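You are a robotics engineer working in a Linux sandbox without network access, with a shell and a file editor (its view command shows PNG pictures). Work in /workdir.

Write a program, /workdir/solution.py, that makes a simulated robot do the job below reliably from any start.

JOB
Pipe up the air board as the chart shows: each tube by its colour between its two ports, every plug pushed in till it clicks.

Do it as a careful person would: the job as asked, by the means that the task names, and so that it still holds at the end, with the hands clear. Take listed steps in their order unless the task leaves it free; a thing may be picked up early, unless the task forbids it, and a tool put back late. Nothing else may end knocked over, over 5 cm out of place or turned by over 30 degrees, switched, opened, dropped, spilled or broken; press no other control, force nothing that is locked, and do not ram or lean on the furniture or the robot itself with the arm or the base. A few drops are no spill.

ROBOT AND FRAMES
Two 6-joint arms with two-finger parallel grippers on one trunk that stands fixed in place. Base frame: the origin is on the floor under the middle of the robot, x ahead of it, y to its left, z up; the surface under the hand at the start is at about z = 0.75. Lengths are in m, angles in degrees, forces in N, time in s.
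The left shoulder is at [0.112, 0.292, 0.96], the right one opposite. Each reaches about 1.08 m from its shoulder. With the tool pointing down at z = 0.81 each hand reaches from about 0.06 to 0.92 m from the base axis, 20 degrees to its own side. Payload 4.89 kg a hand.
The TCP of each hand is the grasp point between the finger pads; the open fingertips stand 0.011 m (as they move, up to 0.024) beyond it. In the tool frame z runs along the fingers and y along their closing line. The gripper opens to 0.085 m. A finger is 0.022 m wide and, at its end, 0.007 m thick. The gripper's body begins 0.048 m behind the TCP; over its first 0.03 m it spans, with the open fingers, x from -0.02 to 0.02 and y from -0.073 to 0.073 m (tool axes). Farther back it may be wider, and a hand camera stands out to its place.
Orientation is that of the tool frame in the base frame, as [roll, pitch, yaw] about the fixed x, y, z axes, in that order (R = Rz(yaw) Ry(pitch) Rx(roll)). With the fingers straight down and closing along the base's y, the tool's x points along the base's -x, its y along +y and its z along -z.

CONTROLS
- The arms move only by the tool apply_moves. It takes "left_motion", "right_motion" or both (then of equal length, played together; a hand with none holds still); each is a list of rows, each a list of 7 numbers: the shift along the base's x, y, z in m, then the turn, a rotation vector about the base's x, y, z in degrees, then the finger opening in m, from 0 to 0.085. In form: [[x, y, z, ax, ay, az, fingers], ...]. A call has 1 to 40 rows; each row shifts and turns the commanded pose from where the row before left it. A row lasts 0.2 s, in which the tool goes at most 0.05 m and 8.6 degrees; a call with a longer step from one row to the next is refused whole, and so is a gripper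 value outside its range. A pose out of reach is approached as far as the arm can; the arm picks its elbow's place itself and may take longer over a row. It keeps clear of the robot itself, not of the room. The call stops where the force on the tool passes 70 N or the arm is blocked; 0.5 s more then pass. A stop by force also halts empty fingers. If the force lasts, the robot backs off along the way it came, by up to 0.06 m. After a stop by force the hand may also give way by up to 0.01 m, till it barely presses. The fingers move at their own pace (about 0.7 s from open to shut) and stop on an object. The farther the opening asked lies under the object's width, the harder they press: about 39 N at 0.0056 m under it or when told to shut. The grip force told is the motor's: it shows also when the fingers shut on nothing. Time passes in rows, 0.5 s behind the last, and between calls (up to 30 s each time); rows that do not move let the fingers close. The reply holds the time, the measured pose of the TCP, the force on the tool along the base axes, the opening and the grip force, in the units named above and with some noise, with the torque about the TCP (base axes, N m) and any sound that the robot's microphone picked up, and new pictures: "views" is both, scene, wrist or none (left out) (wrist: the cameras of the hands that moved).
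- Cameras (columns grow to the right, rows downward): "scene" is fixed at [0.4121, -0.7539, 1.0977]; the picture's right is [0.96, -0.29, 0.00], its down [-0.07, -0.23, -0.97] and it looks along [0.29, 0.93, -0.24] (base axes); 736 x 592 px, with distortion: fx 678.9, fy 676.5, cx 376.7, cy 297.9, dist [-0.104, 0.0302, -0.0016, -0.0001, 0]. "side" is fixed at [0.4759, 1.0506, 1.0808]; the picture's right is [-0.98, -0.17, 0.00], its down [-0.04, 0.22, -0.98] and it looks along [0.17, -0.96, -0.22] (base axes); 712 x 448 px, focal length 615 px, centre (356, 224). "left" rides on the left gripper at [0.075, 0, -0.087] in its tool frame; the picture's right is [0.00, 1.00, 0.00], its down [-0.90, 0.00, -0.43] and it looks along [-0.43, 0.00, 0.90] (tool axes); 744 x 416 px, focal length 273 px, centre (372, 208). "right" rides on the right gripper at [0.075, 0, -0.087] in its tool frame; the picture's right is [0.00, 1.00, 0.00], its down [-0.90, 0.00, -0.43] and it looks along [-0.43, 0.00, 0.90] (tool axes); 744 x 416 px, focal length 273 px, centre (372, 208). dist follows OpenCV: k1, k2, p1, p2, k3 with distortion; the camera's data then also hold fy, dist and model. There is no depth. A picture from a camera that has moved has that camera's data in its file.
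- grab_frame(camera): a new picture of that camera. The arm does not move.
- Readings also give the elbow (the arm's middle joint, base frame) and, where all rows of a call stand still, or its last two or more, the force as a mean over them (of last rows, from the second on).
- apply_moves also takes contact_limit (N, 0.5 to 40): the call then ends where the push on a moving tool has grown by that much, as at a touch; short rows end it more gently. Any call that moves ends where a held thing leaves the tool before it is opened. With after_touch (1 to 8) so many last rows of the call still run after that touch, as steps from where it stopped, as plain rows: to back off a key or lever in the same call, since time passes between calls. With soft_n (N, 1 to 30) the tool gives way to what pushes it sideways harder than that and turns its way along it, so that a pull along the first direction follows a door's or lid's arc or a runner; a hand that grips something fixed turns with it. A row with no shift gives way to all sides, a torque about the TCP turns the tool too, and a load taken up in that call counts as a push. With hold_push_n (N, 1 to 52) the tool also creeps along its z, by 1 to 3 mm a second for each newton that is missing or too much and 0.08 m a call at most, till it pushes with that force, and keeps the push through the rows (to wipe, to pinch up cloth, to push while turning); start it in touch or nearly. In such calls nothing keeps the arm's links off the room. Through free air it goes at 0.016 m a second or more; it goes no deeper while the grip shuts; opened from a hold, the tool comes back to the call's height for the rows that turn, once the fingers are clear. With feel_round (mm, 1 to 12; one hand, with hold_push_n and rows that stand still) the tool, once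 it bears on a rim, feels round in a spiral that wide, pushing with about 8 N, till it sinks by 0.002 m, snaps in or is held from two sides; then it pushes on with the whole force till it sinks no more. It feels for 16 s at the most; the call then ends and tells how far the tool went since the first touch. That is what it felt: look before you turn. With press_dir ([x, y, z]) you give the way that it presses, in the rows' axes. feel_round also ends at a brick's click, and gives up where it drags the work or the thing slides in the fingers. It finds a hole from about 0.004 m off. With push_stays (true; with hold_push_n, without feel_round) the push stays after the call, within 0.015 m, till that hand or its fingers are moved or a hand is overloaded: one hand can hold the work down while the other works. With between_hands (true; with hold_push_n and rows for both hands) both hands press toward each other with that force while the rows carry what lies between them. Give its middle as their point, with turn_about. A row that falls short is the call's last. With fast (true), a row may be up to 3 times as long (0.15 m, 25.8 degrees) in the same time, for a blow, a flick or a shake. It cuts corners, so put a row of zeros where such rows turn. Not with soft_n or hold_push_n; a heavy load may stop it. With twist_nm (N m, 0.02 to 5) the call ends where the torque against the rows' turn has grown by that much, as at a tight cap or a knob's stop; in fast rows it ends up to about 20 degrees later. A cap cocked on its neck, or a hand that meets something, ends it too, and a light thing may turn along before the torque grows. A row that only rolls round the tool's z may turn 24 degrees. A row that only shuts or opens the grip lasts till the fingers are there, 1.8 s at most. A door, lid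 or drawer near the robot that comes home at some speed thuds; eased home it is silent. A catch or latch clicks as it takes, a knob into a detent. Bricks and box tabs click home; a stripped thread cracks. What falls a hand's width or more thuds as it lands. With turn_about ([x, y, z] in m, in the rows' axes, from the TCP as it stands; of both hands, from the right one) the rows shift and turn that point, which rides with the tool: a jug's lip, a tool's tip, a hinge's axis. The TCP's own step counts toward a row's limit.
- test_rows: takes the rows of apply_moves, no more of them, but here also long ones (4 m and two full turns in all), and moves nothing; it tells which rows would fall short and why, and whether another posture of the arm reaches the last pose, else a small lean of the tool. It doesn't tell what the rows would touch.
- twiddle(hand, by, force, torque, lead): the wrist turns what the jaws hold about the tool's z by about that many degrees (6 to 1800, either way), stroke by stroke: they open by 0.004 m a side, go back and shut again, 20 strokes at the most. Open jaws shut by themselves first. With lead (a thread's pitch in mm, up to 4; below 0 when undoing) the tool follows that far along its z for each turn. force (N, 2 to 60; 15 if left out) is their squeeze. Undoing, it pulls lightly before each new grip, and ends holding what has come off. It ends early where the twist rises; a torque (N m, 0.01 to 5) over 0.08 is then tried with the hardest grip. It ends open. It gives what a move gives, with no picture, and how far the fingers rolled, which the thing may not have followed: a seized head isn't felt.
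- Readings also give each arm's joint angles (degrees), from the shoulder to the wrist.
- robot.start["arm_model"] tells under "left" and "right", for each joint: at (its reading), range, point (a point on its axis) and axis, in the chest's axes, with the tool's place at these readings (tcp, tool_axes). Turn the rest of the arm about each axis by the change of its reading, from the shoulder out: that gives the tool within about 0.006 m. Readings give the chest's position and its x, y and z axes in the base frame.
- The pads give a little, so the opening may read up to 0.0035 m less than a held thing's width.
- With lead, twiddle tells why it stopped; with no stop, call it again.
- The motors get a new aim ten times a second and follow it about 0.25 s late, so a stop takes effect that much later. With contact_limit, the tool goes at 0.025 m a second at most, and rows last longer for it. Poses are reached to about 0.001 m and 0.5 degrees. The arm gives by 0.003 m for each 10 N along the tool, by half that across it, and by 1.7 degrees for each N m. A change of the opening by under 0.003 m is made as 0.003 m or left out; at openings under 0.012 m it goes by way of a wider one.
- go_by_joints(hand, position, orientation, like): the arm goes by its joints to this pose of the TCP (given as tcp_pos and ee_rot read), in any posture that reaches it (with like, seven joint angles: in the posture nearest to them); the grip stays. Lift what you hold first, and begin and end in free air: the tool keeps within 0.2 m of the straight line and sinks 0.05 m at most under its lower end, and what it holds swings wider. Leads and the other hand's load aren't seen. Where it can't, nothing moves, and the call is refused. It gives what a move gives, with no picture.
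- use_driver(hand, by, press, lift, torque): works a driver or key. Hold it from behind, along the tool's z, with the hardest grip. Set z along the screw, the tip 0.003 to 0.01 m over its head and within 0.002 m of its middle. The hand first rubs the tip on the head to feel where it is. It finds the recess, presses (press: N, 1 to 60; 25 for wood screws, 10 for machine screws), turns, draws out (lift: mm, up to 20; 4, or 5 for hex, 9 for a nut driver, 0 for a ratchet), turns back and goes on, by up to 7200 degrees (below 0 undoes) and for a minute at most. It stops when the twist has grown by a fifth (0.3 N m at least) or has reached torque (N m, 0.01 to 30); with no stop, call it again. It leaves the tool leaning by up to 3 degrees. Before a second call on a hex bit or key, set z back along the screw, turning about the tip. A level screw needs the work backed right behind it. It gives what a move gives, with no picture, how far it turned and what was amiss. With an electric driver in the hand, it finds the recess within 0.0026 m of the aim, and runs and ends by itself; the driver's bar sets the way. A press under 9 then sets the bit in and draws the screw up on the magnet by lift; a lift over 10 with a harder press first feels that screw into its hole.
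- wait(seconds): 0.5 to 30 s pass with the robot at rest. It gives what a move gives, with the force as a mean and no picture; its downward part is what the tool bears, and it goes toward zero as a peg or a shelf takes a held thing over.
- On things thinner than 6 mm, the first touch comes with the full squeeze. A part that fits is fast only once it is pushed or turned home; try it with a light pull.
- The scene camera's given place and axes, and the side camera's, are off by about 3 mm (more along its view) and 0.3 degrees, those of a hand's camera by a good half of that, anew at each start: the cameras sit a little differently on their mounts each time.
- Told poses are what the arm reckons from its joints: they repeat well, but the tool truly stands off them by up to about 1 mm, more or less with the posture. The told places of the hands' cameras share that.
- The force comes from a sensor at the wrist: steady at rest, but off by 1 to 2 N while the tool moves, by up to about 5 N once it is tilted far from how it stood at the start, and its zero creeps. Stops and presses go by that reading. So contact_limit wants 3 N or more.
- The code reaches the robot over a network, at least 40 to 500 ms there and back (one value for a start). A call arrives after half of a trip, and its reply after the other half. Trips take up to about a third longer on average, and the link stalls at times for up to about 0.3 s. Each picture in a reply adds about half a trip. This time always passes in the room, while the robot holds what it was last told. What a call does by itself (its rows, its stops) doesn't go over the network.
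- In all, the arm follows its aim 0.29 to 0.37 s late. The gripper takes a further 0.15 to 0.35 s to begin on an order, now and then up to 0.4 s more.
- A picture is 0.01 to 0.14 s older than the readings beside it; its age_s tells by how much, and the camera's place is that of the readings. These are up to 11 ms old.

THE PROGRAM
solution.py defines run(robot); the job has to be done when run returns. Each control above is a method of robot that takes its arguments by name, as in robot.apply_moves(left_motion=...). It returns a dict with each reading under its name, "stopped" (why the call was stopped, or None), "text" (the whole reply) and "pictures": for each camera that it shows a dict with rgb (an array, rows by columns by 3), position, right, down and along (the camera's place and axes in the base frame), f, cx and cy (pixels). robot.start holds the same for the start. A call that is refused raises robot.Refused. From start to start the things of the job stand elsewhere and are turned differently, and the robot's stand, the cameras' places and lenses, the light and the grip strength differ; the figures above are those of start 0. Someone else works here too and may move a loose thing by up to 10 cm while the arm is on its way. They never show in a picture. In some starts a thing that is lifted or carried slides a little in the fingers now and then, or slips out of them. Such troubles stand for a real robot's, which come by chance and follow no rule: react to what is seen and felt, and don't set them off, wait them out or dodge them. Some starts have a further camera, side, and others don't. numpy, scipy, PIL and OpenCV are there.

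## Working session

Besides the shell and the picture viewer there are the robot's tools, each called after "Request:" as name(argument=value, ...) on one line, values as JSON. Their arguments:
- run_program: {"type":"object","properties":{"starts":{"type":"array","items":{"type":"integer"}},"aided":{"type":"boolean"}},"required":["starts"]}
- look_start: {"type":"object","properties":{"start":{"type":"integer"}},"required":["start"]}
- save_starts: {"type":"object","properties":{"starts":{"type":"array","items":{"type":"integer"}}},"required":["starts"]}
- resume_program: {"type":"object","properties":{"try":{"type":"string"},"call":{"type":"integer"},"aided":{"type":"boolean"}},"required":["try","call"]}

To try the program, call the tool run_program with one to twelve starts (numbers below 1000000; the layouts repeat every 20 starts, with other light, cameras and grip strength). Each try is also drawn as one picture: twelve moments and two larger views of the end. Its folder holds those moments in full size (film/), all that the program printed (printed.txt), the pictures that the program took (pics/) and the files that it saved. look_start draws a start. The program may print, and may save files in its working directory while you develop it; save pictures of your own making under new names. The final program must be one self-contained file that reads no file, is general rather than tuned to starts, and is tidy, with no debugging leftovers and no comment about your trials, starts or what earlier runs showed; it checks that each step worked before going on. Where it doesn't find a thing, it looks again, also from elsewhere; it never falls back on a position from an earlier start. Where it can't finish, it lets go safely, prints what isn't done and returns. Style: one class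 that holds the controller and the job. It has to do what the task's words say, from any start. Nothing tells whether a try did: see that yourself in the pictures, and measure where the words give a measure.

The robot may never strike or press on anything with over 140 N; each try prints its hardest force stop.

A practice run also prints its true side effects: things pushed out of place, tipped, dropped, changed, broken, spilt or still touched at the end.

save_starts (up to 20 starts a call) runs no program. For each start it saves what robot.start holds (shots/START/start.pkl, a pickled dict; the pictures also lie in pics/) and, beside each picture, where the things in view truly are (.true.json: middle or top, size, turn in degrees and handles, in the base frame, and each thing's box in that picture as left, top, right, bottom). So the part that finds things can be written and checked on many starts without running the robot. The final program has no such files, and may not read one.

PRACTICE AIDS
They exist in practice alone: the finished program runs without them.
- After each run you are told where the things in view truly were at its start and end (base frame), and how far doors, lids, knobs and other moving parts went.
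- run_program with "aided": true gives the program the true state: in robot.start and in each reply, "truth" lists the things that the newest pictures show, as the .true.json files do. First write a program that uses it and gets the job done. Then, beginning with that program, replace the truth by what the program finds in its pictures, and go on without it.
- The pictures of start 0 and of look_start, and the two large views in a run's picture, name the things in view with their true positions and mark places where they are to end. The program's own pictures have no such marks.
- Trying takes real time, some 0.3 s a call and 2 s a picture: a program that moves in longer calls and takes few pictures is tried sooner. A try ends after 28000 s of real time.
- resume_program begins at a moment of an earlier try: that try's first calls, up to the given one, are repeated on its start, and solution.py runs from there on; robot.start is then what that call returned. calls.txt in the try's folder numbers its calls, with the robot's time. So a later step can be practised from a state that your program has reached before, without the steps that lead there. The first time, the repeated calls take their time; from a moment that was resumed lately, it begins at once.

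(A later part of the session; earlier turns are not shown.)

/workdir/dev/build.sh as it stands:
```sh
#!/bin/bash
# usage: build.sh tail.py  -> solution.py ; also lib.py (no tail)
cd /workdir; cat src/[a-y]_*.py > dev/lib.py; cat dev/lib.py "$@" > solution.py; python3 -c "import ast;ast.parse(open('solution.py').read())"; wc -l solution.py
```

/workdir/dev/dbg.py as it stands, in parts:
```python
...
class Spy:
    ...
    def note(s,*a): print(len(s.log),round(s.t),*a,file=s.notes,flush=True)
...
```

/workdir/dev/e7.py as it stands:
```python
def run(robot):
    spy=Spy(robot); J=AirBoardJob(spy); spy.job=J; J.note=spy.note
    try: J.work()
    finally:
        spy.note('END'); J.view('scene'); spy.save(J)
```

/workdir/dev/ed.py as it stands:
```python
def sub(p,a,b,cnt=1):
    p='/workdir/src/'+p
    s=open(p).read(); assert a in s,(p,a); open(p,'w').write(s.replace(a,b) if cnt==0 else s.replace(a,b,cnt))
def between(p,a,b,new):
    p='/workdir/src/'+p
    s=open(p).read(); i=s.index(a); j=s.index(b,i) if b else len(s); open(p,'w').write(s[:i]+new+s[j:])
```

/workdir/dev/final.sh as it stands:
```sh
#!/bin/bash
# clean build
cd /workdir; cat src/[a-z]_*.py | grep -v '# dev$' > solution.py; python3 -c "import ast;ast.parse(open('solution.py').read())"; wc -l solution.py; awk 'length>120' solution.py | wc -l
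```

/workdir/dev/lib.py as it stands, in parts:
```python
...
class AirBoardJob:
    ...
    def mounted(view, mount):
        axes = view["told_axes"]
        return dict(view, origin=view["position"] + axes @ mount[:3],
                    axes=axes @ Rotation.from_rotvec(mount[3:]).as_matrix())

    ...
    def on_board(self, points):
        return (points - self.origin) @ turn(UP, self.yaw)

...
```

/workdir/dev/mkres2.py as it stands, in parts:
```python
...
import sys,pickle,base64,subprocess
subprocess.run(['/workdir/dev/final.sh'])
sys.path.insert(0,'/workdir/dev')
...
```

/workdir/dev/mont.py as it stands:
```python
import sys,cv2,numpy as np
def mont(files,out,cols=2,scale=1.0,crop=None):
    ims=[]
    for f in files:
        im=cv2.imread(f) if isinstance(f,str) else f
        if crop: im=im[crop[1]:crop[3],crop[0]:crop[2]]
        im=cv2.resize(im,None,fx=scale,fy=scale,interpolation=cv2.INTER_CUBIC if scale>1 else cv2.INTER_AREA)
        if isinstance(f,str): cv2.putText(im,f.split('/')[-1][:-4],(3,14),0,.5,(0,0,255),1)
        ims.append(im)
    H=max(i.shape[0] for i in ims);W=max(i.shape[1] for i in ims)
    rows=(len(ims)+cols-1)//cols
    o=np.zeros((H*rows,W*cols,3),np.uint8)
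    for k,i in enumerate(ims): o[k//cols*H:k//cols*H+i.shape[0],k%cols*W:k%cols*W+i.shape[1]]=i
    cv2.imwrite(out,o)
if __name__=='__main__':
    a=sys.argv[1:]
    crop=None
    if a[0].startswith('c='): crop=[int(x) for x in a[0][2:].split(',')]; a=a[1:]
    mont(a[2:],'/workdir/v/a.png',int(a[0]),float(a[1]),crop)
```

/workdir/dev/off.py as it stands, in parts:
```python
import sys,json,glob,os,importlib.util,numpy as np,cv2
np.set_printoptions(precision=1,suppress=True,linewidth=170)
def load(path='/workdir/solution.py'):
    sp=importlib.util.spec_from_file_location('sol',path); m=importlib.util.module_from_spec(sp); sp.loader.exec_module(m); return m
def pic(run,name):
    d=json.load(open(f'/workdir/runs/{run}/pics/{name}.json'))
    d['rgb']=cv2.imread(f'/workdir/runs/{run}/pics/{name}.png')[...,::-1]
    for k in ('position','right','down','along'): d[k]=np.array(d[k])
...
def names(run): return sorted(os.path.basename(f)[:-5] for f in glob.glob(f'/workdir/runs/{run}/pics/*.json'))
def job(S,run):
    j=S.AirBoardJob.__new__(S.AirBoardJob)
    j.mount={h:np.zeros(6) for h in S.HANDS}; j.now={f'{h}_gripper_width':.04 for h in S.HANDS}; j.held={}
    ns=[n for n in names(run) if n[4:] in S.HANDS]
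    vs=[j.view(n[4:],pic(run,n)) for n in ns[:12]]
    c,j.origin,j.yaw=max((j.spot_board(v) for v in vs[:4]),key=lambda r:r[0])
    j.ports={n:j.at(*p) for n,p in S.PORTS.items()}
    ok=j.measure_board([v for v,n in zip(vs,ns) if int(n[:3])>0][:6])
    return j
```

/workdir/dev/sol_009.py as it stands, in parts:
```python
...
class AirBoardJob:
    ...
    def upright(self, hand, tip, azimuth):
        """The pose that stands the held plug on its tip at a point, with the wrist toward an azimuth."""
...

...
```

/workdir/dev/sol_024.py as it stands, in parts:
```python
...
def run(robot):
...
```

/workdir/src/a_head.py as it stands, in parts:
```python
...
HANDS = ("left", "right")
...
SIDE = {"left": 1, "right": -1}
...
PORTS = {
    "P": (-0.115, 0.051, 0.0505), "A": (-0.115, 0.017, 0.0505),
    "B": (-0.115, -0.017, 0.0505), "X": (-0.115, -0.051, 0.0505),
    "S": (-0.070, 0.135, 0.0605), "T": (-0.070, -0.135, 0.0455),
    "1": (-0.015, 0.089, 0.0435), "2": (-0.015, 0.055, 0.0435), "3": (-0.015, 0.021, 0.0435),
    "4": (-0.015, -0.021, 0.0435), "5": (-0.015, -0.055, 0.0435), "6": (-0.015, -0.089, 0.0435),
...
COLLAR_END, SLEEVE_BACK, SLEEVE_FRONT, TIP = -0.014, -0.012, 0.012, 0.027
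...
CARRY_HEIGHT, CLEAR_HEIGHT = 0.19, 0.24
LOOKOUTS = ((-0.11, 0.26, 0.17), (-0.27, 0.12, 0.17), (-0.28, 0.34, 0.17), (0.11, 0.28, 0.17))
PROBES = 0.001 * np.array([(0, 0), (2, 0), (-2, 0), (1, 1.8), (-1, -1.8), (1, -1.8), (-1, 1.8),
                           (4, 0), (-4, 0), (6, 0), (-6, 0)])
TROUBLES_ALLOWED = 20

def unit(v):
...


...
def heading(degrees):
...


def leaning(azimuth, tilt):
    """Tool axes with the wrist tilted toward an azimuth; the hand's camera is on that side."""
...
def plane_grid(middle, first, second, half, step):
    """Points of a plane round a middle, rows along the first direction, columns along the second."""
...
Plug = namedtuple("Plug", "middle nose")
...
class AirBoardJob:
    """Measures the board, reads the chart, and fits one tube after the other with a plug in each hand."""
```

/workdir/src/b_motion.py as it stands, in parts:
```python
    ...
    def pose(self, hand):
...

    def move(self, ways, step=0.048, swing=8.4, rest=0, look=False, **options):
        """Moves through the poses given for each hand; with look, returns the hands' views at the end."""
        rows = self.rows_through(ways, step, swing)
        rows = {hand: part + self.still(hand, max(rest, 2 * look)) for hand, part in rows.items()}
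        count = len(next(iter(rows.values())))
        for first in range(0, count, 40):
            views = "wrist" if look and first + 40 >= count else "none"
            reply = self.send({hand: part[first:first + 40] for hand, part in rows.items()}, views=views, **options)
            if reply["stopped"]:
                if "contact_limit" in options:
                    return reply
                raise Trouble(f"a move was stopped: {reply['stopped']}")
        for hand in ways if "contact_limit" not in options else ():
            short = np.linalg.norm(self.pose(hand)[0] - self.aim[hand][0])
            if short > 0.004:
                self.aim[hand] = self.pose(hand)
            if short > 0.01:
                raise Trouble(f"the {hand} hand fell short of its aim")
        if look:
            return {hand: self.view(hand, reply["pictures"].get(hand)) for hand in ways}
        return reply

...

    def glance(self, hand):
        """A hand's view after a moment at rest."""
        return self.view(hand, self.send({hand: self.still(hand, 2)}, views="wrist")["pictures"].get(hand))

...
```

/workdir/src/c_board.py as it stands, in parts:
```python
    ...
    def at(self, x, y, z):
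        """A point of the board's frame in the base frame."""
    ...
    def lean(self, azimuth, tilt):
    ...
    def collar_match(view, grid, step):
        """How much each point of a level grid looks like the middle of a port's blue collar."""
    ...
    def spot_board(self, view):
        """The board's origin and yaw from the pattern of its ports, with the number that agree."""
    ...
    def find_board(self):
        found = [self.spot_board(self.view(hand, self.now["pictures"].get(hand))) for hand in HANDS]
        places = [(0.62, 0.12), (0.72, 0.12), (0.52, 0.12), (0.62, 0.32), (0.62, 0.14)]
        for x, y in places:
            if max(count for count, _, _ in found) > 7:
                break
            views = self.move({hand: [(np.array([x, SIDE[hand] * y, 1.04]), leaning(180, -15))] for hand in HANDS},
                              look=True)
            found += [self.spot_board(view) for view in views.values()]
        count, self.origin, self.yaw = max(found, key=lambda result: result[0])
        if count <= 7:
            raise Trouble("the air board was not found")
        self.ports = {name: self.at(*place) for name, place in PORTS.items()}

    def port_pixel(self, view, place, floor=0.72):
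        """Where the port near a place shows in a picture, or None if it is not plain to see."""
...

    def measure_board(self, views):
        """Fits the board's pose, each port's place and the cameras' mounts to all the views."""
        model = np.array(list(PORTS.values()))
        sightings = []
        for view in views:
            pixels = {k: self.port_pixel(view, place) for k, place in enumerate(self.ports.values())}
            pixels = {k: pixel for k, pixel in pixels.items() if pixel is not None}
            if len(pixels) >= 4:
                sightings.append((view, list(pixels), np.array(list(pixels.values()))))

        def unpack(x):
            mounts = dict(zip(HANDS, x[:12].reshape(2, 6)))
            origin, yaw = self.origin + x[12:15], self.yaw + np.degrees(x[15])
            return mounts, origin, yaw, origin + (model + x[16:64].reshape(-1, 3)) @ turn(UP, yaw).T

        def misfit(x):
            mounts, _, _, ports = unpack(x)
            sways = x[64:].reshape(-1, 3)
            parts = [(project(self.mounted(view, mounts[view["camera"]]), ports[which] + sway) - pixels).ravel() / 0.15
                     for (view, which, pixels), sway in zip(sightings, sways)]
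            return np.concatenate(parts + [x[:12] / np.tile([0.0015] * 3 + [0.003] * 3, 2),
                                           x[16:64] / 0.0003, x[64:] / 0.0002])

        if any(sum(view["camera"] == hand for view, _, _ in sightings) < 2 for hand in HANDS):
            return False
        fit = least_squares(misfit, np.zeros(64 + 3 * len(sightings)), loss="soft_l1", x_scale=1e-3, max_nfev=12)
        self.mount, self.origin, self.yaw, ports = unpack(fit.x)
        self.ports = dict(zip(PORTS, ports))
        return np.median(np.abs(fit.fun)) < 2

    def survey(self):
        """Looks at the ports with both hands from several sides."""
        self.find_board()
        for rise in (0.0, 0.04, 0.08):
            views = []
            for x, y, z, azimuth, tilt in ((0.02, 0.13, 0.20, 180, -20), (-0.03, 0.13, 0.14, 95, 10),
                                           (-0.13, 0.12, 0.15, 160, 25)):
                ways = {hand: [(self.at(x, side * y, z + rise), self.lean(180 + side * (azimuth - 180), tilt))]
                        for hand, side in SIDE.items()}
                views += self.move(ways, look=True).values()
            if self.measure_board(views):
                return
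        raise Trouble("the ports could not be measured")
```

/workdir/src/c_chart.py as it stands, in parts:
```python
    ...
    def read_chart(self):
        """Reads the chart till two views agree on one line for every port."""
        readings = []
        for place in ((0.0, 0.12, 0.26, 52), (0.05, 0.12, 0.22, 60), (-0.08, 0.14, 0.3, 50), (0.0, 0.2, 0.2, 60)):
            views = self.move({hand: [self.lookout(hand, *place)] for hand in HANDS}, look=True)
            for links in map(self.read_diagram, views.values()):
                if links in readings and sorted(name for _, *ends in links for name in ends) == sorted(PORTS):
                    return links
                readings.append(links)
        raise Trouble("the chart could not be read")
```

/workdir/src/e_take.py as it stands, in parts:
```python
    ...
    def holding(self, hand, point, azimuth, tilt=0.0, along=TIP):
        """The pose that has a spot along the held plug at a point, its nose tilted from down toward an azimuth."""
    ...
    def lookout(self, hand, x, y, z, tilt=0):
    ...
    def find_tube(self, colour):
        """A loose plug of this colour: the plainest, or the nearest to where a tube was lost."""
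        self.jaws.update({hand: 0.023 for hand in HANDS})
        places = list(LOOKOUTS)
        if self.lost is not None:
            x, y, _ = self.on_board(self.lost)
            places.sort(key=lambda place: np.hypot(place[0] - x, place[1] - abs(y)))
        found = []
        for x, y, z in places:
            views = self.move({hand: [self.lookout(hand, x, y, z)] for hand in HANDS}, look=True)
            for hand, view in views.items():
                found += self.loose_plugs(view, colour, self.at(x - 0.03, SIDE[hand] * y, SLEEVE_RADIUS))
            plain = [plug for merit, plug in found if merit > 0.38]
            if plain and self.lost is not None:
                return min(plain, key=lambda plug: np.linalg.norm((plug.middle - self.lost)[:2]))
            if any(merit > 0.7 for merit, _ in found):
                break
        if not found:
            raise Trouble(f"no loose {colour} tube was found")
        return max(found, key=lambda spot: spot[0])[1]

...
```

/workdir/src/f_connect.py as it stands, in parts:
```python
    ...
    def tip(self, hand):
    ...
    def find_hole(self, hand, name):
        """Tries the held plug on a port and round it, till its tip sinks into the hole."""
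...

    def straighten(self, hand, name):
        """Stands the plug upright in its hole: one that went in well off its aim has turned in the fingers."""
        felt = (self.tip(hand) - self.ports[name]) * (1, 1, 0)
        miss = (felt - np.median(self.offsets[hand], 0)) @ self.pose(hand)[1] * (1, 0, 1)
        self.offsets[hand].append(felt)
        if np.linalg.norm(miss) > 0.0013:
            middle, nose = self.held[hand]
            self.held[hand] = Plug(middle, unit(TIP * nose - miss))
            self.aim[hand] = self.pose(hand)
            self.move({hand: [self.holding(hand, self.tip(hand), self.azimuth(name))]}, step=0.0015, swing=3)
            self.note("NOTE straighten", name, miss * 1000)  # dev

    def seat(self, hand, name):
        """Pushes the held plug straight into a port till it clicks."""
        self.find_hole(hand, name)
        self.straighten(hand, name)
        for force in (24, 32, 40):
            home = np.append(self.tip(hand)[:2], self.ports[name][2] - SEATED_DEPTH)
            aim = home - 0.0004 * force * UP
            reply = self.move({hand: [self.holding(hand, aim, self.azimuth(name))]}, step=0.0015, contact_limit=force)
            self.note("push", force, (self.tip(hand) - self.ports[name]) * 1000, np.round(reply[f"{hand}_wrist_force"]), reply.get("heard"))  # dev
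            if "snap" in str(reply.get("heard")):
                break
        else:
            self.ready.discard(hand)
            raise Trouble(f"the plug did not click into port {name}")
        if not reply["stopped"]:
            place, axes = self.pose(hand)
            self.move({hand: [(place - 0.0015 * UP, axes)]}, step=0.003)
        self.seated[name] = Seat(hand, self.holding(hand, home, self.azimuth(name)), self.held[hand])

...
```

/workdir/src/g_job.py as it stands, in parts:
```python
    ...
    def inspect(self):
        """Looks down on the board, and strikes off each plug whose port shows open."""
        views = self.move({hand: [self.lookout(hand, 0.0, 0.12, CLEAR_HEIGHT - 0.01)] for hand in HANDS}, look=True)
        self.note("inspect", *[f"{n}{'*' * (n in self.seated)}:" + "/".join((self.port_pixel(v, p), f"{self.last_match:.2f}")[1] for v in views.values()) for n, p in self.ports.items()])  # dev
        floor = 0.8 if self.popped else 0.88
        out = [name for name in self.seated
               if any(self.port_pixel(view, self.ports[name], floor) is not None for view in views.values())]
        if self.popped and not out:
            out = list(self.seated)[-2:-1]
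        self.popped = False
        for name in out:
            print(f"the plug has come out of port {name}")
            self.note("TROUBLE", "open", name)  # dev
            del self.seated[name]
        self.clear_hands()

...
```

```bash
cd /workdir && cat > /tmp/e.py <<'E'
import sys; sys.path.insert(0,'/workdir/dev')
from ed import *
between('c_board.py','    def measure_board(self, views):','        def unpack(x):','''    def port_pixels(self, view):
        """The pixel of each port that plainly shows, by its number; the whole pattern may show off its place."""
        step, places = 0.001, list(self.ports.values())
        grids = [plane_grid(place, heading(0), heading(90), (0.021, 0.021), step) for place in places]
        total = sum(np.maximum(self.collar_match(view, grid, step), 0) ** 2 for grid in grids)[6:-6, 6:-6]
        shift = grids[0][6:-6, 6:-6][np.unravel_index(total.argmax(), total.shape)] - places[0]
        pixels = {k: self.port_pixel(view, place + shift) for k, place in enumerate(places)}
        return {k: pixel for k, pixel in pixels.items() if pixel is not None}

    def measure_board(self, views):
        """Fits the board's pose, each port's place and the cameras' mounts to all the views; tells if they agree."""
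        model = np.array(list(PORTS.values()))
        sightings = [(view, list(pixels), np.array(list(pixels.values())))
                     for view, pixels in zip(views, map(self.port_pixels, views)) if len(pixels) >= 4]

''')
between('c_board.py','        fit = least_squares(','    def survey','''        x = np.zeros(64 + 3 * len(sightings))
        for loss in ("linear", "soft_l1"):
            x = least_squares(misfit, x, loss=loss, x_scale=1e-3, max_nfev=10).x
        if np.median(np.abs(misfit(x))) > 2:
            return False
        self.mount, self.origin, self.yaw, ports = unpack(x)
        self.ports = dict(zip(PORTS, ports))
        return True

''')
between('c_board.py','        self.find_board()\n        for rise','            if self.measure_board','''        self.find_board()
        for shift in (0.0, 0.02, 0.04):
            views = []
            for x, y, z, azimuth, tilt in ((0.02, 0.13, 0.20, 180, -20), (-0.03, 0.13, 0.14, 95, 10),
                                           (-0.13, 0.12, 0.15, 160, 25)):
                views += self.look_from({hand: (self.at(x - shift, side * y, z + shift),
                                                self.lean(180 + side * (azimuth - 180), tilt))
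                                         for hand, side in SIDE.items()}).values()
''')
sub('c_board.py','''self.move({hand: [(np.array([x, SIDE[hand] * y, 1.04]), leaning(180, -15))] for hand in HANDS},
                              look=True)''','''self.look_from({hand: (np.array([x, SIDE[hand] * y, 1.04]), leaning(180, -15)) for hand in HANDS})''')
sub('c_chart.py','self.move({hand: [self.lookout(hand, *place)] for hand in HANDS}, look=True)','self.look_from({hand: self.lookout(hand, *place) for hand in HANDS})')
sub('e_take.py','self.move({hand: [self.lookout(hand, x, y, z)] for hand in HANDS}, look=True)','self.look_from({hand: self.lookout(hand, x, y, z) for hand in HANDS})')
sub('g_job.py','self.move({hand: [self.lookout(hand, 0.0, 0.12, CLEAR_HEIGHT - 0.01)] for hand in HANDS}, look=True)','self.look_from({hand: self.lookout(hand, 0.0, 0.12, CLEAR_HEIGHT - 0.01) for hand in HANDS})')
sub('b_motion.py','rest=0, look=False, **options','rest=0, look=False, slack=0.01, **options')
sub('b_motion.py','if short > 0.01:','if short > slack:')
sub('b_motion.py','    def glance(self, hand):','''    def look_from(self, poses):
        """The hands' views from poses high over the table, or from as near to them as the arms reach."""
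        return self.move({hand: [pose] for hand, pose in poses.items()}, look=True, slack=0.1)

    def glance(self, hand):''')
between('f_connect.py','    def straighten(self','            home = np.append','''    def seat(self, hand, name):
        """Pushes the held plug straight into a port till it clicks."""
        self.find_hole(hand, name)
        felt = (self.tip(hand) - self.ports[name]) * (1, 1, 0)
        miss = (felt - np.median(self.offsets[hand], 0)) @ self.pose(hand)[1] * (1, 0, 1)
        self.offsets[hand].append(felt)
        middle, nose = self.held[hand]
        for force, turned in PUSHES:
            if turned:
                # A plug that went in off its aim and jams has turned in the fingers: stand it upright.
                self.held[hand], self.aim[hand] = Plug(middle, unit(TIP * nose - turned * miss)), self.pose(hand)
                self.move({hand: [self.holding(hand, self.tip(hand), self.azimuth(name))]}, step=0.0015, swing=3)
                self.note("NOTE straighten", name, turned, miss * 1000)  # dev
''')
sub('a_head.py','(0, 0), (2, 0), (-2, 0), (1, 1.8)','(0, 0), (-2, 0), (2, 0), (1, 1.8)')
sub('a_head.py','(4, 0), (-4, 0), (6, 0), (-6, 0)])\n','(-4, 0), (4, 0), (-6, 0), (6, 0)])\n# Force of each push, and how much of the plug\'s miss is put down to its having turned in the fingers.\nPUSHES = ((24, 0), (32, 0), (32, 1), (40, 0.5))\n')
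E
python3 /tmp/e.py && dev/final.sh && cat > /tmp/t61.py <<'E'
import sys,time; sys.path.insert(0,'/workdir/dev')
from off import *
from multiprocessing import Pool
from scipy.spatial.transform import Rotation
cv2.setNumThreads(1)
S=load(); O=load('/workdir/dev/sol_024.py')
def go(S,run,seed):
    rng=np.random.default_rng(seed)
    j=S.AirBoardJob.__new__(S.AirBoardJob)
    j.mount={h:np.zeros(6) for h in S.HANDS}; j.now={f'{h}_gripper_width':.085 for h in S.HANDS}; j.held={}
    ns=[n for n in names(run) if n[4:] in S.HANDS][:8]
    err={h:np.r_[rng.normal(0,.002,3),rng.normal(0,.004,3)]*(seed>0) for h in S.HANDS}
    vs=[]
    for n in ns:
        p=pic(run,n); A=np.stack([p['right'],p['down'],p['along']],1); e=err[n[4:]]
        p['position']=p['position']+A@e[:3]; A=A@Rotation.from_rotvec(e[3:]).as_matrix(); p['right'],p['down'],p['along']=A.T
        vs.append(j.view(n[4:],p))
    c,j.origin,j.yaw=max((j.spot_board(v) for v in vs[:2]),key=lambda r:r[0])
    if c<=7: return None
    j.ports={n:j.at(*p) for n,p in S.PORTS.items()}
    t=time.process_time()
    ok=j.measure_board(vs[2:])
    return ok,np.array(list(j.ports.values()))*1000,time.process_time()-t,j.mount
def f(run):
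    a=go(S,run,0)
    if a is None: return run+' board not in first views'
    b=go(O,run,0)
    s=f"{run} new {a[0]} old {b[0]} diff {np.abs(a[1]-b[1]).max():.2f} t {a[2]:.1f} mount max {max(np.abs(m[:3]).max() for m in a[3].values())*1000:.1f} |"
    for seed in (1,2,3):
        c=go(S,run,seed+int(run.split('start')[1])*7); s+=' -' if c is None else f" {'ok' if c[0] else 'BAD'} {np.abs(c[1]-a[1]).max():.2f}"
    return s
runs=sorted(os.path.basename(d) for k in ('014','024','023') for d in glob.glob(f'/workdir/runs/{k}_*'))
with Pool(os.cpu_count()) as p:
    for s in p.imap(f,runs): print(s,flush=True)
E
nproc; OMP_NUM_THREADS=1 OPENBLAS_NUM_THREADS=1 python3 /tmp/t61.py
```

```text
1045 solution.py
0
2
014_start33 new True old True diff 0.00 t 0.5 mount max 2.0 | ok 0.34 ok 0.36 ok 0.17
014_start34 new True old True diff 0.67 t 0.5 mount max 3.2 | ok 0.90 ok 0.55 ok 0.49
014_start35 new True old True diff 0.20 t 0.5 mount max 2.0 | ok 0.08 ok 0.12 ok 0.11
014_start36 new True old True diff 0.36 t 0.5 mount max 4.0 | ok 0.29 ok 0.17 ok 0.18
014_start37 new True old True diff 0.52 t 0.5 mount max 3.0 | ok 0.19 ok 0.43 ok 0.06
014_start38 new True old True diff 0.93 t 0.5 mount max 1.5 | ok 0.11 ok 0.09 ok 0.23
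014_start39 new True old True diff 0.09 t 0.5 mount max 1.5 | ok 0.14 ok 0.08 ok 0.13
014_start40 new True old True diff 0.63 t 0.5 mount max 3.4 | ok 0.54 ok 0.10 ok 0.35
014_start41 new True old True diff 0.06 t 0.5 mount max 2.4 | ok 0.13 ok 0.38 ok 0.04
014_start42 new True old True diff 0.38 t 0.5 mount max 1.9 | ok 0.17 ok 0.19 ok 0.10
023_start35 new True old True diff 0.21 t 0.4 mount max 2.1 | ok 0.10 ok 0.12 ok 0.08
023_start46 new True old True diff 0.01 t 0.5 mount max 2.0 | ok 0.86 ok 0.60 ok 0.86
023_start51 new True old True diff 0.63 t 0.5 mount max 1.9 | ok 0.07 ok 0.14 ok 0.12
023_start52 new True old True diff 0.01 t 0.5 mount max 1.5 | ok 0.12 ok 0.72 ok 0.17
023_start53 new True old True diff 0.00 t 0.5 mount max 3.2 | ok 0.08 ok 0.25 ok 0.45
023_start55 new True old True diff 0.03 t 0.5 mount max 2.2 | ok 0.10 ok 0.16 ok 0.12
024_start54 new True old True diff 1.45 t 0.5 mount max 2.1 | ok 0.05 ok 0.14 ok 0.35
024_start56 new True old True diff 1.19 t 0.5 mount max 2.6 | ok 0.07 ok 0.06 ok 0.10
024_start57 new True old True diff 0.54 t 0.5 mount max 2.1 | ok 0.29 ok 0.14 ok 0.18
024_start58 new True old True diff 0.61 t 0.5 mount max 3.3 | ok 0.06 ok 0.14 ok 0.17
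024_start59 new True old True diff 0.81 t 0.4 mount max 2.4 | ok 0.17 BAD 2.46 ok 0.04
024_start60 new True old False diff 5.20 t 0.5 mount max 1.7 | ok 0.47 ok 0.13 ok 0.43
024_start61 new True old True diff 0.58 t 0.5 mount max 4.6 | ok 1.24 ok 1.41 ok 0.25
024_start62 new True old True diff 0.65 t 0.5 mount max 2.7 | ok 0.19 ok 0.17 ok 0.14
024_start63 new True old True diff 0.92 t 0.5 mount max 1.6 | ok 0.20 ok 0.25 ok 0.11
024_start64 new True old True diff 1.58 t 0.5 mount max 2.1 | ok 0.15 ok 0.11 ok 0.05
```

```bash
cd /workdir && cat > /tmp/t62.py <<'E'
import sys,time; sys.path.insert(0,'/workdir/dev')
from off import *
from multiprocessing import Pool
from scipy.spatial.transform import Rotation
cv2.setNumThreads(1)
src=open('/workdir/solution.py').read()
def variant(a,b):
    assert a in src; open('/tmp/var.py','w').write(src.replace(a,b)); return load('/tmp/var.py')
V={'old':load('/workdir/dev/sol_024.py'),'new':load(),'n40':variant('max_nfev=10','max_nfev=40'),
   'lin':variant('("linear", "soft_l1")','("linear",)'),'jac':variant('x_scale=1e-3, max_nfev=10','x_scale="jac", max_nfev=20')}
def go(S,run,seed):
    rng=np.random.default_rng(seed)
    j=S.AirBoardJob.__new__(S.AirBoardJob)
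    j.mount={h:np.zeros(6) for h in S.HANDS}; j.now={f'{h}_gripper_width':.085 for h in S.HANDS}; j.held={}
    ns=[n for n in names(run) if n[4:] in S.HANDS][:8]
    vs=[j.view(n[4:],pic(run,n)) for n in ns]
    c,j.origin,j.yaw=max((j.spot_board(v) for v in vs[:2]),key=lambda r:r[0])
    j.ports={n:j.at(*p) for n,p in S.PORTS.items()}
    ok=j.measure_board(vs[2:])
    o=np.array([round((j.origin[0]-.025)/.05)*.05+.025,round((j.origin[1]-.01)/.05)*.05+.01,.7585])
    return (np.array(list(j.ports.values()))-o-np.array(list(S.PORTS.values())))*1000
def f(run): return [go(S,run,0) for S in V.values()]
runs=sorted(os.path.basename(d) for k in ('014','024','023') for d in glob.glob(f'/workdir/runs/{k}_*') if 'start60' not in d)
with Pool(2) as p: R=np.array(p.map(f,runs))
np.set_printoptions(precision=2)
for k,n in enumerate(V):
    e=R[:,k]; print(n,'mean',e.mean((0,1)),'std',e.std((0,1)),'max',np.abs(e).max((0,1)),'vs n40',np.abs(e-R[:,2]).max())
E
OMP_NUM_THREADS=1 OPENBLAS_NUM_THREADS=1 python3 /tmp/t62.py
```

```text
old mean [0.09 0.18 0.82] std [0.6  0.64 0.6 ] max [1.39 1.94 2.74] vs n40 1.5759170917689633
new mean [0.11 0.14 1.01] std [0.48 0.5  0.62] max [1.36 1.35 2.84] vs n40 0.0
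n40 mean [0.11 0.14 1.01] std [0.48 0.5  0.62] max [1.36 1.35 2.84] vs n40 0.0
lin mean [0.1  0.12 0.98] std [0.48 0.5  0.61] max [1.39 1.37 2.73] vs n40 0.45926694567746673
jac mean [0.11 0.14 1.01] std [0.48 0.5  0.62] max [1.36 1.35 2.84] vs n40 1.1630763019354617e-07
```

```bash
cd /workdir && cat > /tmp/t63.py <<'E'
import sys,time; sys.path.insert(0,'/workdir/dev')
from off import *
from scipy.spatial.transform import Rotation
S=load()
run='024_start59'; seed=2+59*7
rng=np.random.default_rng(seed)
j=S.AirBoardJob.__new__(S.AirBoardJob)
j.mount={h:np.zeros(6) for h in S.HANDS}; j.now={f'{h}_gripper_width':.085 for h in S.HANDS}; j.held={}
ns=[n for n in names(run) if n[4:] in S.HANDS][:8]
err={h:np.r_[rng.normal(0,.002,3),rng.normal(0,.004,3)]*(seed>0) for h in S.HANDS}
print({h:e*1000 for h,e in err.items()})
vs=[]
for n in ns:
    p=pic(run,n); A=np.stack([p['right'],p['down'],p['along']],1); e=err[n[4:]]
    p['position']=p['position']+A@e[:3]; A=A@Rotation.from_rotvec(e[3:]).as_matrix(); p['right'],p['down'],p['along']=A.T
    vs.append(j.view(n[4:],p))
print([j.spot_board(v) for v in vs[:2]])
c,j.origin,j.yaw=max((j.spot_board(v) for v in vs[:2]),key=lambda r:r[0])
j.ports={n:j.at(*p) for n,p in S.PORTS.items()}
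for n,v in zip(ns,vs): print(n,list(j.port_pixels(v)))
E
python3 /tmp/t63.py
```

```text
{'left': array([ 0.1,  2.8, -2.4,  3.5, -2.7, -5.9]), 'right': array([-3. ,  0.3, -1.9, -4.8,  3.5,  0.2])}
[(np.float64(12.702278216601036), array([0.6, 0. , 0.8]), np.float64(0.0)), (np.float64(12.461727344886912), array([0.6, 0. , 0.8]), np.float64(0.0))]
000_left [0, 1, 2, 3, 4, 6, 7, 8, 9, 10, 15]
000_right [0, 1, 2, 3, 4, 5, 6, 7, 8, 9, 10, 11]
001_left [0, 1, 2, 3, 4, 5, 6, 7, 8, 9, 10, 11, 12, 13, 14, 15]
001_right [0, 1, 2, 3, 4, 5, 6, 7, 8, 9, 10, 11, 12, 13, 14, 15]
002_left [4, 6, 7, 8, 9, 12, 13]
002_right [5, 15]
004_left [0, 1, 2, 3, 4]
004_right []
```

```bash
cd /workdir && cat > /tmp/t64.py <<'E'
import sys,time; sys.path.insert(0,'/workdir/dev')
from off import *
from multiprocessing import Pool
cv2.setNumThreads(1)
S=load()
def f(run):
    j=job(S,run)
    ns=[n for n in names(run) if n[4:] in S.HANDS][2:8]
    s=run
    for n in ns:
        v=j.view(n[4:],pic(run,n)); m=[]
        for p in j.ports.values():
            g=S.plane_grid(p,S.heading(0),S.heading(90),(0.008,0.008),0.00025); m.append(j.collar_match(v,g,0.00025)[26:-26,26:-26].max())
        m=np.sort(m)[::-1]
        s+=f" | {(m>.72).sum():2d} {(m>.6).sum():2d} {m[3]:.2f}"
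    return s
runs=sorted(os.path.basename(d) for k in ('014','024','023','016') for d in glob.glob(f'/workdir/runs/{k}_*'))
with Pool(2) as p:
    for s in p.imap(f,runs): print(s)
E
OMP_NUM_THREADS=1 OPENBLAS_NUM_THREADS=1 python3 /tmp/t64.py; cd runs/024_start59/pics; python3 /workdir/dev/mont.py 2 0.9 002_left.png 002_right.png 004_left.png 004_right.png
```

```text
014_start33 | 16 16 0.94 | 16 16 0.94 |  8  9 0.90 |  8  9 0.88 |  5  6 0.77 |  5  5 0.75
014_start34 | 16 16 0.91 | 16 16 0.93 |  6  8 0.86 |  9 10 0.89 |  4  5 0.72 |  5  7 0.81
014_start35 | 16 16 0.94 | 16 16 0.94 |  8  9 0.89 |  8 10 0.90 |  5  6 0.78 |  6  8 0.84
014_start36 | 16 16 0.94 | 16 16 0.94 |  8  9 0.90 |  9 10 0.90 |  5  7 0.80 |  5  7 0.81
014_start37 | 16 16 0.92 | 16 16 0.93 |  7  8 0.85 |  8  9 0.88 |  3  5 0.70 |  5  5 0.76
014_start38 | 16 16 0.94 | 16 16 0.95 |  7  8 0.89 |  8 10 0.90 |  4  6 0.78 |  5  7 0.83
014_start39 | 16 16 0.91 | 16 16 0.94 |  7  8 0.85 |  8 10 0.89 |  3  5 0.68 |  5  7 0.81
014_start40 | 16 16 0.94 | 16 16 0.93 |  7  9 0.89 |  9  9 0.89 |  5  6 0.77 |  4  5 0.75
014_start41 | 16 16 0.94 | 16 16 0.94 |  8  9 0.90 |  8 10 0.90 |  5  7 0.80 |  5  8 0.83
014_start42 | 16 16 0.94 | 16 16 0.92 |  7  9 0.89 |  8  9 0.85 |  5  6 0.77 |  4  5 0.74
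016_start34 | 16 16 0.91 | 16 16 0.93 |  6  7 0.86 |  8 10 0.90 |  3  5 0.71 |  5  6 0.82
016_start40 | 16 16 0.94 | 16 16 0.93 |  7  8 0.89 |  8  9 0.87 |  5  6 0.76 |  4  6 0.77
016_start43 | 16 16 0.94 | 16 16 0.94 |  8  9 0.90 |  8 10 0.89 |  5  7 0.80 |  5  7 0.81
016_start44 | 16 16 0.95 | 16 16 0.94 |  8  9 0.92 |  9  9 0.88 |  6  8 0.81 |  5  6 0.78
016_start45 | 16 16 0.91 | 16 16 0.95 |  5  7 0.83 |  9 11 0.90 |  2  4 0.62 |  5  7 0.79
016_start46 | 16 16 0.93 | 16 16 0.93 |  7  8 0.87 |  9  9 0.89 |  4  5 0.75 |  5  6 0.78
016_start47 | 16 16 0.93 | 16 16 0.94 |  7  8 0.89 |  8 10 0.90 |  4  6 0.76 |  5  7 0.78
016_start48 | 16 16 0.93 | 16 16 0.93 |  7  8 0.88 |  8  9 0.88 |  4  6 0.75 |  5  5 0.76
016_start49 | 16 16 0.94 | 16 16 0.93 |  8  9 0.89 |  8  9 0.88 |  5  6 0.79 |  5  6 0.78
016_start50 | 16 16 0.94 | 16 16 0.92 |  8  9 0.90 |  8  9 0.87 |  5  6 0.82 |  4  5 0.73
023_start35 | 16 16 0.94 | 16 16 0.94 |  7  9 0.88 |  8 10 0.91 |  5  6 0.78 |  6  9 0.82
023_start46 | 16 16 0.93 | 16 16 0.93 |  7  8 0.87 |  8  9 0.89 |  4  5 0.76 |  5  6 0.77
023_start51 | 16 16 0.93 | 16 16 0.94 |  7  8 0.89 |  8 10 0.89 |  4  5 0.73 |  5  7 0.79
023_start52 | 16 16 0.93 | 16 16 0.94 |  7  8 0.88 |  8 10 0.89 |  4  5 0.76 |  5  7 0.82
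023_start53 | 16 16 0.92 | 16 16 0.93 |  6  8 0.87 |  8  9 0.89 |  4  5 0.72 |  5  6 0.80
023_start55 | 16 16 0.95 | 16 16 0.95 |  8  9 0.91 |  9 10 0.91 |  6 10 0.82 |  5  9 0.83
024_start54 | 16 16 0.94 | 16 16 0.91 |  8  9 0.90 |  8  9 0.82 |  5  6 0.77 |  1  4 0.69
024_start56 | 16 16 0.93 | 16 16 0.94 |  8  8 0.90 |  8 10 0.89 |  5  5 0.78 |  5  7 0.80
024_start57 | 16 16 0.93 | 16 16 0.95 |  7  8 0.89 |  9 12 0.90 |  5  6 0.79 |  6 10 0.85
024_start58 | 16 16 0.94 | 16 16 0.93 |  8  8 0.88 |  8  9 0.87 |  4  5 0.78 |  4  5 0.75
024_start59 | 16 16 0.94 | 16 16 0.93 |  7  9 0.89 |  9 10 0.89 |  4  6 0.78 |  4  5 0.76
024_start60 | 16 16 0.93 | 16 16 0.94 |  7  8 0.90 |  8 10 0.89 |  4  6 0.77 |  5  7 0.79
024_start61 | 16 16 0.93 | 16 16 0.93 |  7  8 0.88 |  8  8 0.87 |  4  5 0.76 |  4  5 0.73
024_start62 | 16 16 0.93 | 16 16 0.93 |  7  8 0.89 |  8  8 0.89 |  4  6 0.75 |  5  6 0.79
024_start63 | 16 16 0.94 | 16 16 0.93 |  8  9 0.90 |  8  8 0.87 |  5  8 0.80 |  5  5 0.77
024_start64 | 16 16 0.94 | 16 16 0.94 |  7  8 0.88 |  8  9 0.89 |  4  5 0.77 |  5  7 0.80
```

View /workdir/v/a.png

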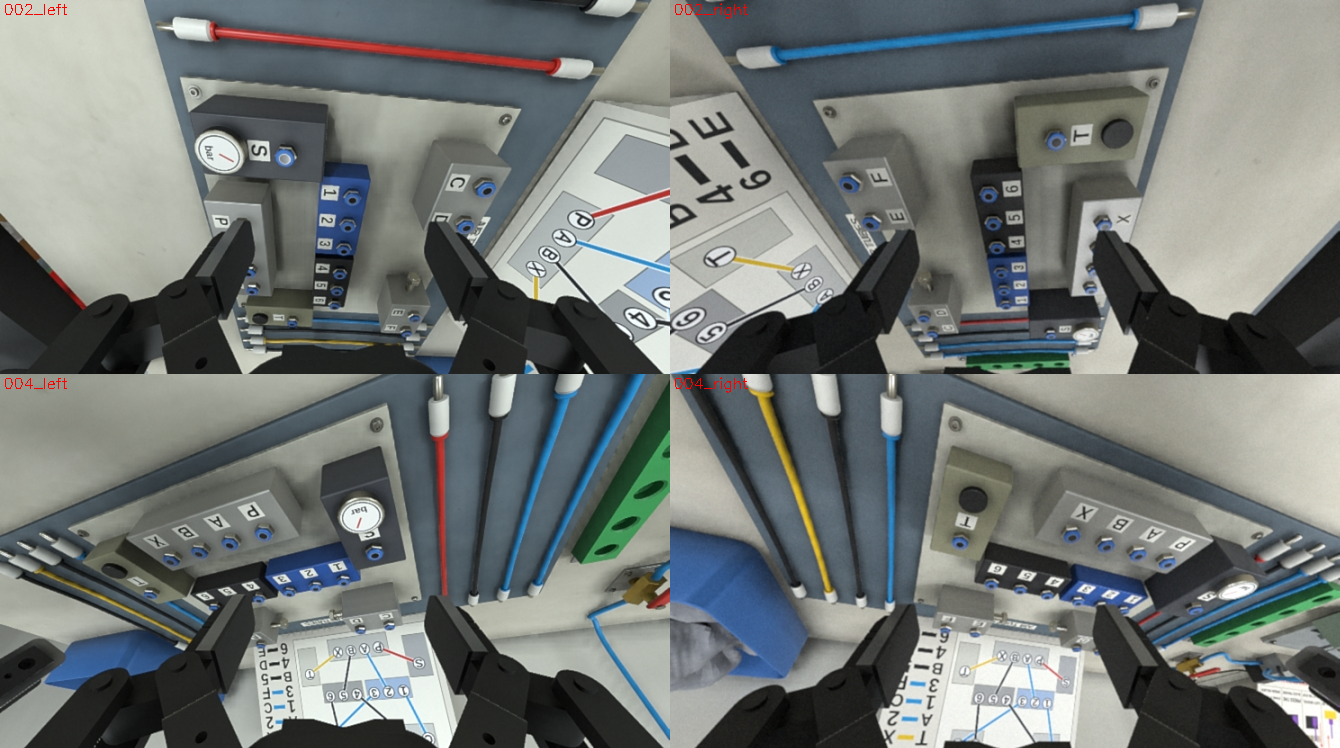

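```bash
cd /workdir && cat > /tmp/e.py <<'E'
import sys; sys.path.insert(0,'/workdir/dev')
from ed import *
sub('c_board.py','''    def measure_board(self, views):
        """Fits the board's pose, each port's place and the cameras' mounts to all the views; tells if they agree."""
        model = np.array(list(PORTS.values()))
''','''    def measure_board(self, views, needed):
        """Fits the board's pose, its ports and the cameras' mounts, if so many views of each hand agree on them."""
        model = np.array(list(PORTS.values()))
        views = [self.mounted(view, self.mount[view["camera"]]) for view in views]
''')
sub('c_board.py','in sightings) < 2 for hand','in sightings) < needed for hand')
sub('c_board.py','if self.measure_board(views):','if self.measure_board(views[:2], 1) and self.measure_board(views, 2):')
sub('c_board.py','(-0.13, 0.12, 0.15, 160, 25)','(-0.10, 0.12, 0.16, 160, 12)')
sub('c_board.py','"""Looks at the ports with both hands from several sides."""','"""Looks at the ports with both hands, first from above and then from the side and the front."""')
E
python3 /tmp/e.py && dev/final.sh
sed -i 's/ok=j.measure_board(\[v for v,n in zip(vs,ns) if int(n\[:3\])>0\]\[:6\])/vs=[v for v,n in zip(vs,ns) if int(n[:3])>0][:6]; j.measure_board(vs[:2],1); j.measure_board(vs,2)/' dev/off.py
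sed -i 's/ok=j.measure_board(vs\[2:\])/ok=j.measure_board(vs[2:]) if S is O else j.measure_board(vs[2:4],1) and j.measure_board(vs[2:],2)/; s/for seed in (1,2,3)/for seed in (1,2,3,4,5,6)/; s/rng.normal(0,.002,3),rng.normal(0,.004,3)/rng.normal(0,.0025,3),rng.normal(0,.005,3)/' /tmp/t61.py
OMP_NUM_THREADS=1 OPENBLAS_NUM_THREADS=1 python3 /tmp/t61.py | cut -c1-20,38-
```

```text
1046 solution.py
0
014_start33 new True03 t 0.7 mount max 2.0 | ok 0.21 ok 0.20 ok 0.19 ok 0.12 ok 0.27 ok 0.09
014_start34 new True98 t 0.7 mount max 3.8 | ok 0.29 ok 0.34 ok 0.25 ok 0.20 ok 0.13 ok 0.14
014_start35 new True18 t 0.7 mount max 2.0 | ok 0.07 ok 0.10 ok 0.11 ok 0.07 ok 0.11 ok 0.07
014_start36 new True39 t 0.7 mount max 4.0 | ok 0.05 ok 0.15 ok 0.17 ok 0.13 ok 0.12 ok 0.07
014_start37 new True55 t 0.7 mount max 3.0 | ok 0.24 ok 20.88 ok 0.07 ok 0.10 ok 0.11 ok 0.17
014_start38 new True91 t 0.7 mount max 1.5 | ok 0.10 ok 0.10 ok 0.23 ok 0.04 ok 0.21 ok 0.17
014_start39 new True10 t 0.7 mount max 1.5 | ok 0.18 ok 0.06 ok 0.15 ok 0.08 ok 0.23 ok 0.09
014_start40 new True19 t 0.7 mount max 2.9 | ok 0.10 ok 0.11 ok 0.18 ok 0.25 ok 0.15 ok 0.11
014_start41 new True08 t 0.7 mount max 2.4 | ok 0.12 ok 0.16 ok 0.06 ok 0.27 ok 0.18 ok 0.19
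014_start42 new True35 t 0.7 mount max 1.8 | ok 0.16 ok 0.15 ok 0.18 ok 0.27 ok 0.12 ok 0.27
023_start35 new True17 t 0.7 mount max 2.1 | ok 0.10 ok 0.09 ok 0.11 ok 0.07 ok 0.10 ok 0.06
023_start46 new True10 t 0.7 mount max 1.9 | ok 0.21 ok 0.19 ok 0.16 ok 0.14 ok 0.13 ok 0.09
023_start51 new True65 t 0.7 mount max 1.9 | ok 0.06 ok 0.13 ok 0.15 ok 0.08 ok 0.11 ok 0.04
023_start52 new True03 t 0.7 mount max 1.5 | ok 0.13 ok 0.25 ok 0.11 ok 0.12 ok 0.10 ok 0.34
023_start53 new True29 t 0.6 mount max 2.9 | ok 0.32 ok 0.14 ok 0.34 ok 0.33 ok 0.20 ok 0.28
023_start55 new True08 t 0.7 mount max 2.2 | ok 0.15 ok 0.17 ok 0.10 ok 0.24 ok 0.10 ok 0.06
024_start54 new True45 t 0.7 mount max 2.1 | ok 0.10 ok 0.13 ok 0.40 ok 0.09 ok 0.14 ok 0.21
024_start56 new True17 t 0.7 mount max 2.5 | ok 0.05 ok 0.07 ok 0.16 ok 0.11 ok 0.12 ok 0.12
024_start57 new True56 t 0.7 mount max 2.1 | ok 0.32 ok 0.19 ok 0.17 ok 0.19 ok 0.14 ok 0.12
024_start58 new True64 t 0.7 mount max 3.3 | ok 0.08 ok 0.14 ok 0.15 ok 0.10 ok 0.34 ok 0.09
024_start59 new True56 t 0.7 mount max 2.6 | ok 0.21 ok 0.25 ok 0.05 ok 0.16 ok 0.09 ok 0.11
024_start60 new True.20 t 0.7 mount max 1.7 | ok 0.22 ok 0.12 ok 0.26 ok 0.07 ok 0.34 ok 0.17
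024_start61 new True71 t 0.7 mount max 4.7 | ok 0.28 ok 0.18 ok 0.16 ok 1.09 ok 0.33 ok 0.24
024_start62 new True71 t 0.7 mount max 2.8 | ok 0.22 ok 0.18 ok 0.11 ok 0.17 ok 0.17 ok 0.16
024_start63 new True93 t 0.7 mount max 1.5 | ok 0.22 ok 0.32 ok 0.15 ok 0.14 ok 0.05 ok 0.22
024_start64 new True56 t 0.7 mount max 2.0 | ok 0.09 ok 0.09 ok 0.05 ok 0.15 ok 0.24 ok 0.12
```

```bash
cd /workdir && sed -i "s/run='024_start59'; seed=2+59\*7/run='014_start37'; seed=2+37*7/; s/rng.normal(0,.002,3),rng.normal(0,.004,3)/rng.normal(0,.0025,3),rng.normal(0,.005,3)/; s/print(\[j.spot_board(v) for v in vs\[:2\]\])/print([(c,o*1000,y) for c,o,y in map(j.spot_board,vs[:2])])/" /tmp/t63.py; cat >> /tmp/t63.py <<'E'
for w,k in ((vs[2:4],1),(vs[2:],2)):
    print(j.measure_board(w,k),j.origin*1000,j.yaw,{h:m*1000 for h,m in j.mount.items()})
    for n,v in zip(ns[2:],vs[2:]): print('  ',n,list(j.port_pixels(j.mounted(v,j.mount[v['camera']]))))
print((j.on_board(np.array(list(j.ports.values())))-np.array(list(S.PORTS.values()))).T*1000)
E
python3 /tmp/t63.py
```

```text
{'left': array([-2.9,  3.3,  0.3, -2.8,  0.4,  0.7]), 'right': array([ 6.8, -1.9, -5. ,  0.8,  6.8, -3.3])}
[(np.float64(10.638196544725782), array([629.1,   1.9, 758.5]), np.float64(0.0)), (np.float64(14.464340208514491), array([618.3,  23.9, 758.5]), np.float64(0.0))]
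000_left [1, 2, 3, 7, 8, 10, 11]
000_right [0, 1, 2, 3, 4, 5, 6, 7, 8, 9, 10, 11]
001_left [1, 2, 3, 7, 8, 10, 11, 15]
001_right [0, 1, 2, 3, 5, 6, 7, 8, 9, 10, 11, 13, 14, 15]
002_left []
002_right [5, 7, 8, 9, 10, 11, 14, 15]
004_left [8]
004_right [8]
True [624.8  28.3 765.4] 0.2096811545520215 {'left': array([-11.3,  -2.9,  -2.1,   0.6,  -5.2,  -0.9]), 'right': array([10.7,  3.4,  2.1, -0.3, -2. ,  2.5])}
   001_left [1, 2, 3, 7, 8, 10, 11, 13, 15]
   001_right [0, 1, 2, 3, 4, 5, 6, 7, 8, 9, 10, 11, 12, 13, 14, 15]
   002_left [4, 6, 7, 8, 9, 12, 13]
   002_right []
   004_left [1, 2]
   004_right [1, 2, 3, 5]
True [612.1  27.6 755.8] 2.1814497338736785 {'left': array([-16.8, -22.8,  -1.4, -15.5,  20.8, -29.6]), 'right': array([ 10.4,  -5.7,   8. ,  -6.4,  -2.7, -30.5])}
   001_left [1, 2, 3, 7, 8, 10, 11, 13, 15]
   001_right [0, 1, 2, 3, 4, 5, 6, 7, 8, 9, 10, 11, 12, 13, 14, 15]
   002_left [4, 6, 7, 8, 9, 12, 13]
   002_right [8, 10, 11]
   004_left [1, 2]
   004_right [1, 2, 3, 5]
[[ 0.3 -0.1 -0.2 -0.2  0.1 -0.2  0.1  0.1  0.  -0.1 -0.3 -0.4 -0.   0.1  0.2  1.1]
 [-0.1 -0.   0.1  0.5  0.4  0.2 -0.  -0.3 -0.5 -0.5 -0.2 -0.1  0.2  0.   0.1  0.1]
 [-0.2 -0.8 -0.6 -0.4 -1.   0.7 -0.3  0.   0.5  1.   0.6  0.3  0.4  0.7  0.1 -2.1]]
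```

```bash
cd /workdir && cat > /tmp/e.py <<'E'
import sys; sys.path.insert(0,'/workdir/dev')
from ed import *
sub('c_board.py','if np.median(np.abs(misfit(x))) > 2:','if np.median(np.abs(misfit(x))) > 2 or np.abs(x[:12]).max() > 0.015:')
E
python3 /tmp/e.py && dev/final.sh && dev/build.sh dev/dbg.py dev/e7.py
```

```text
1046 solution.py
0
1091 solution.py
```

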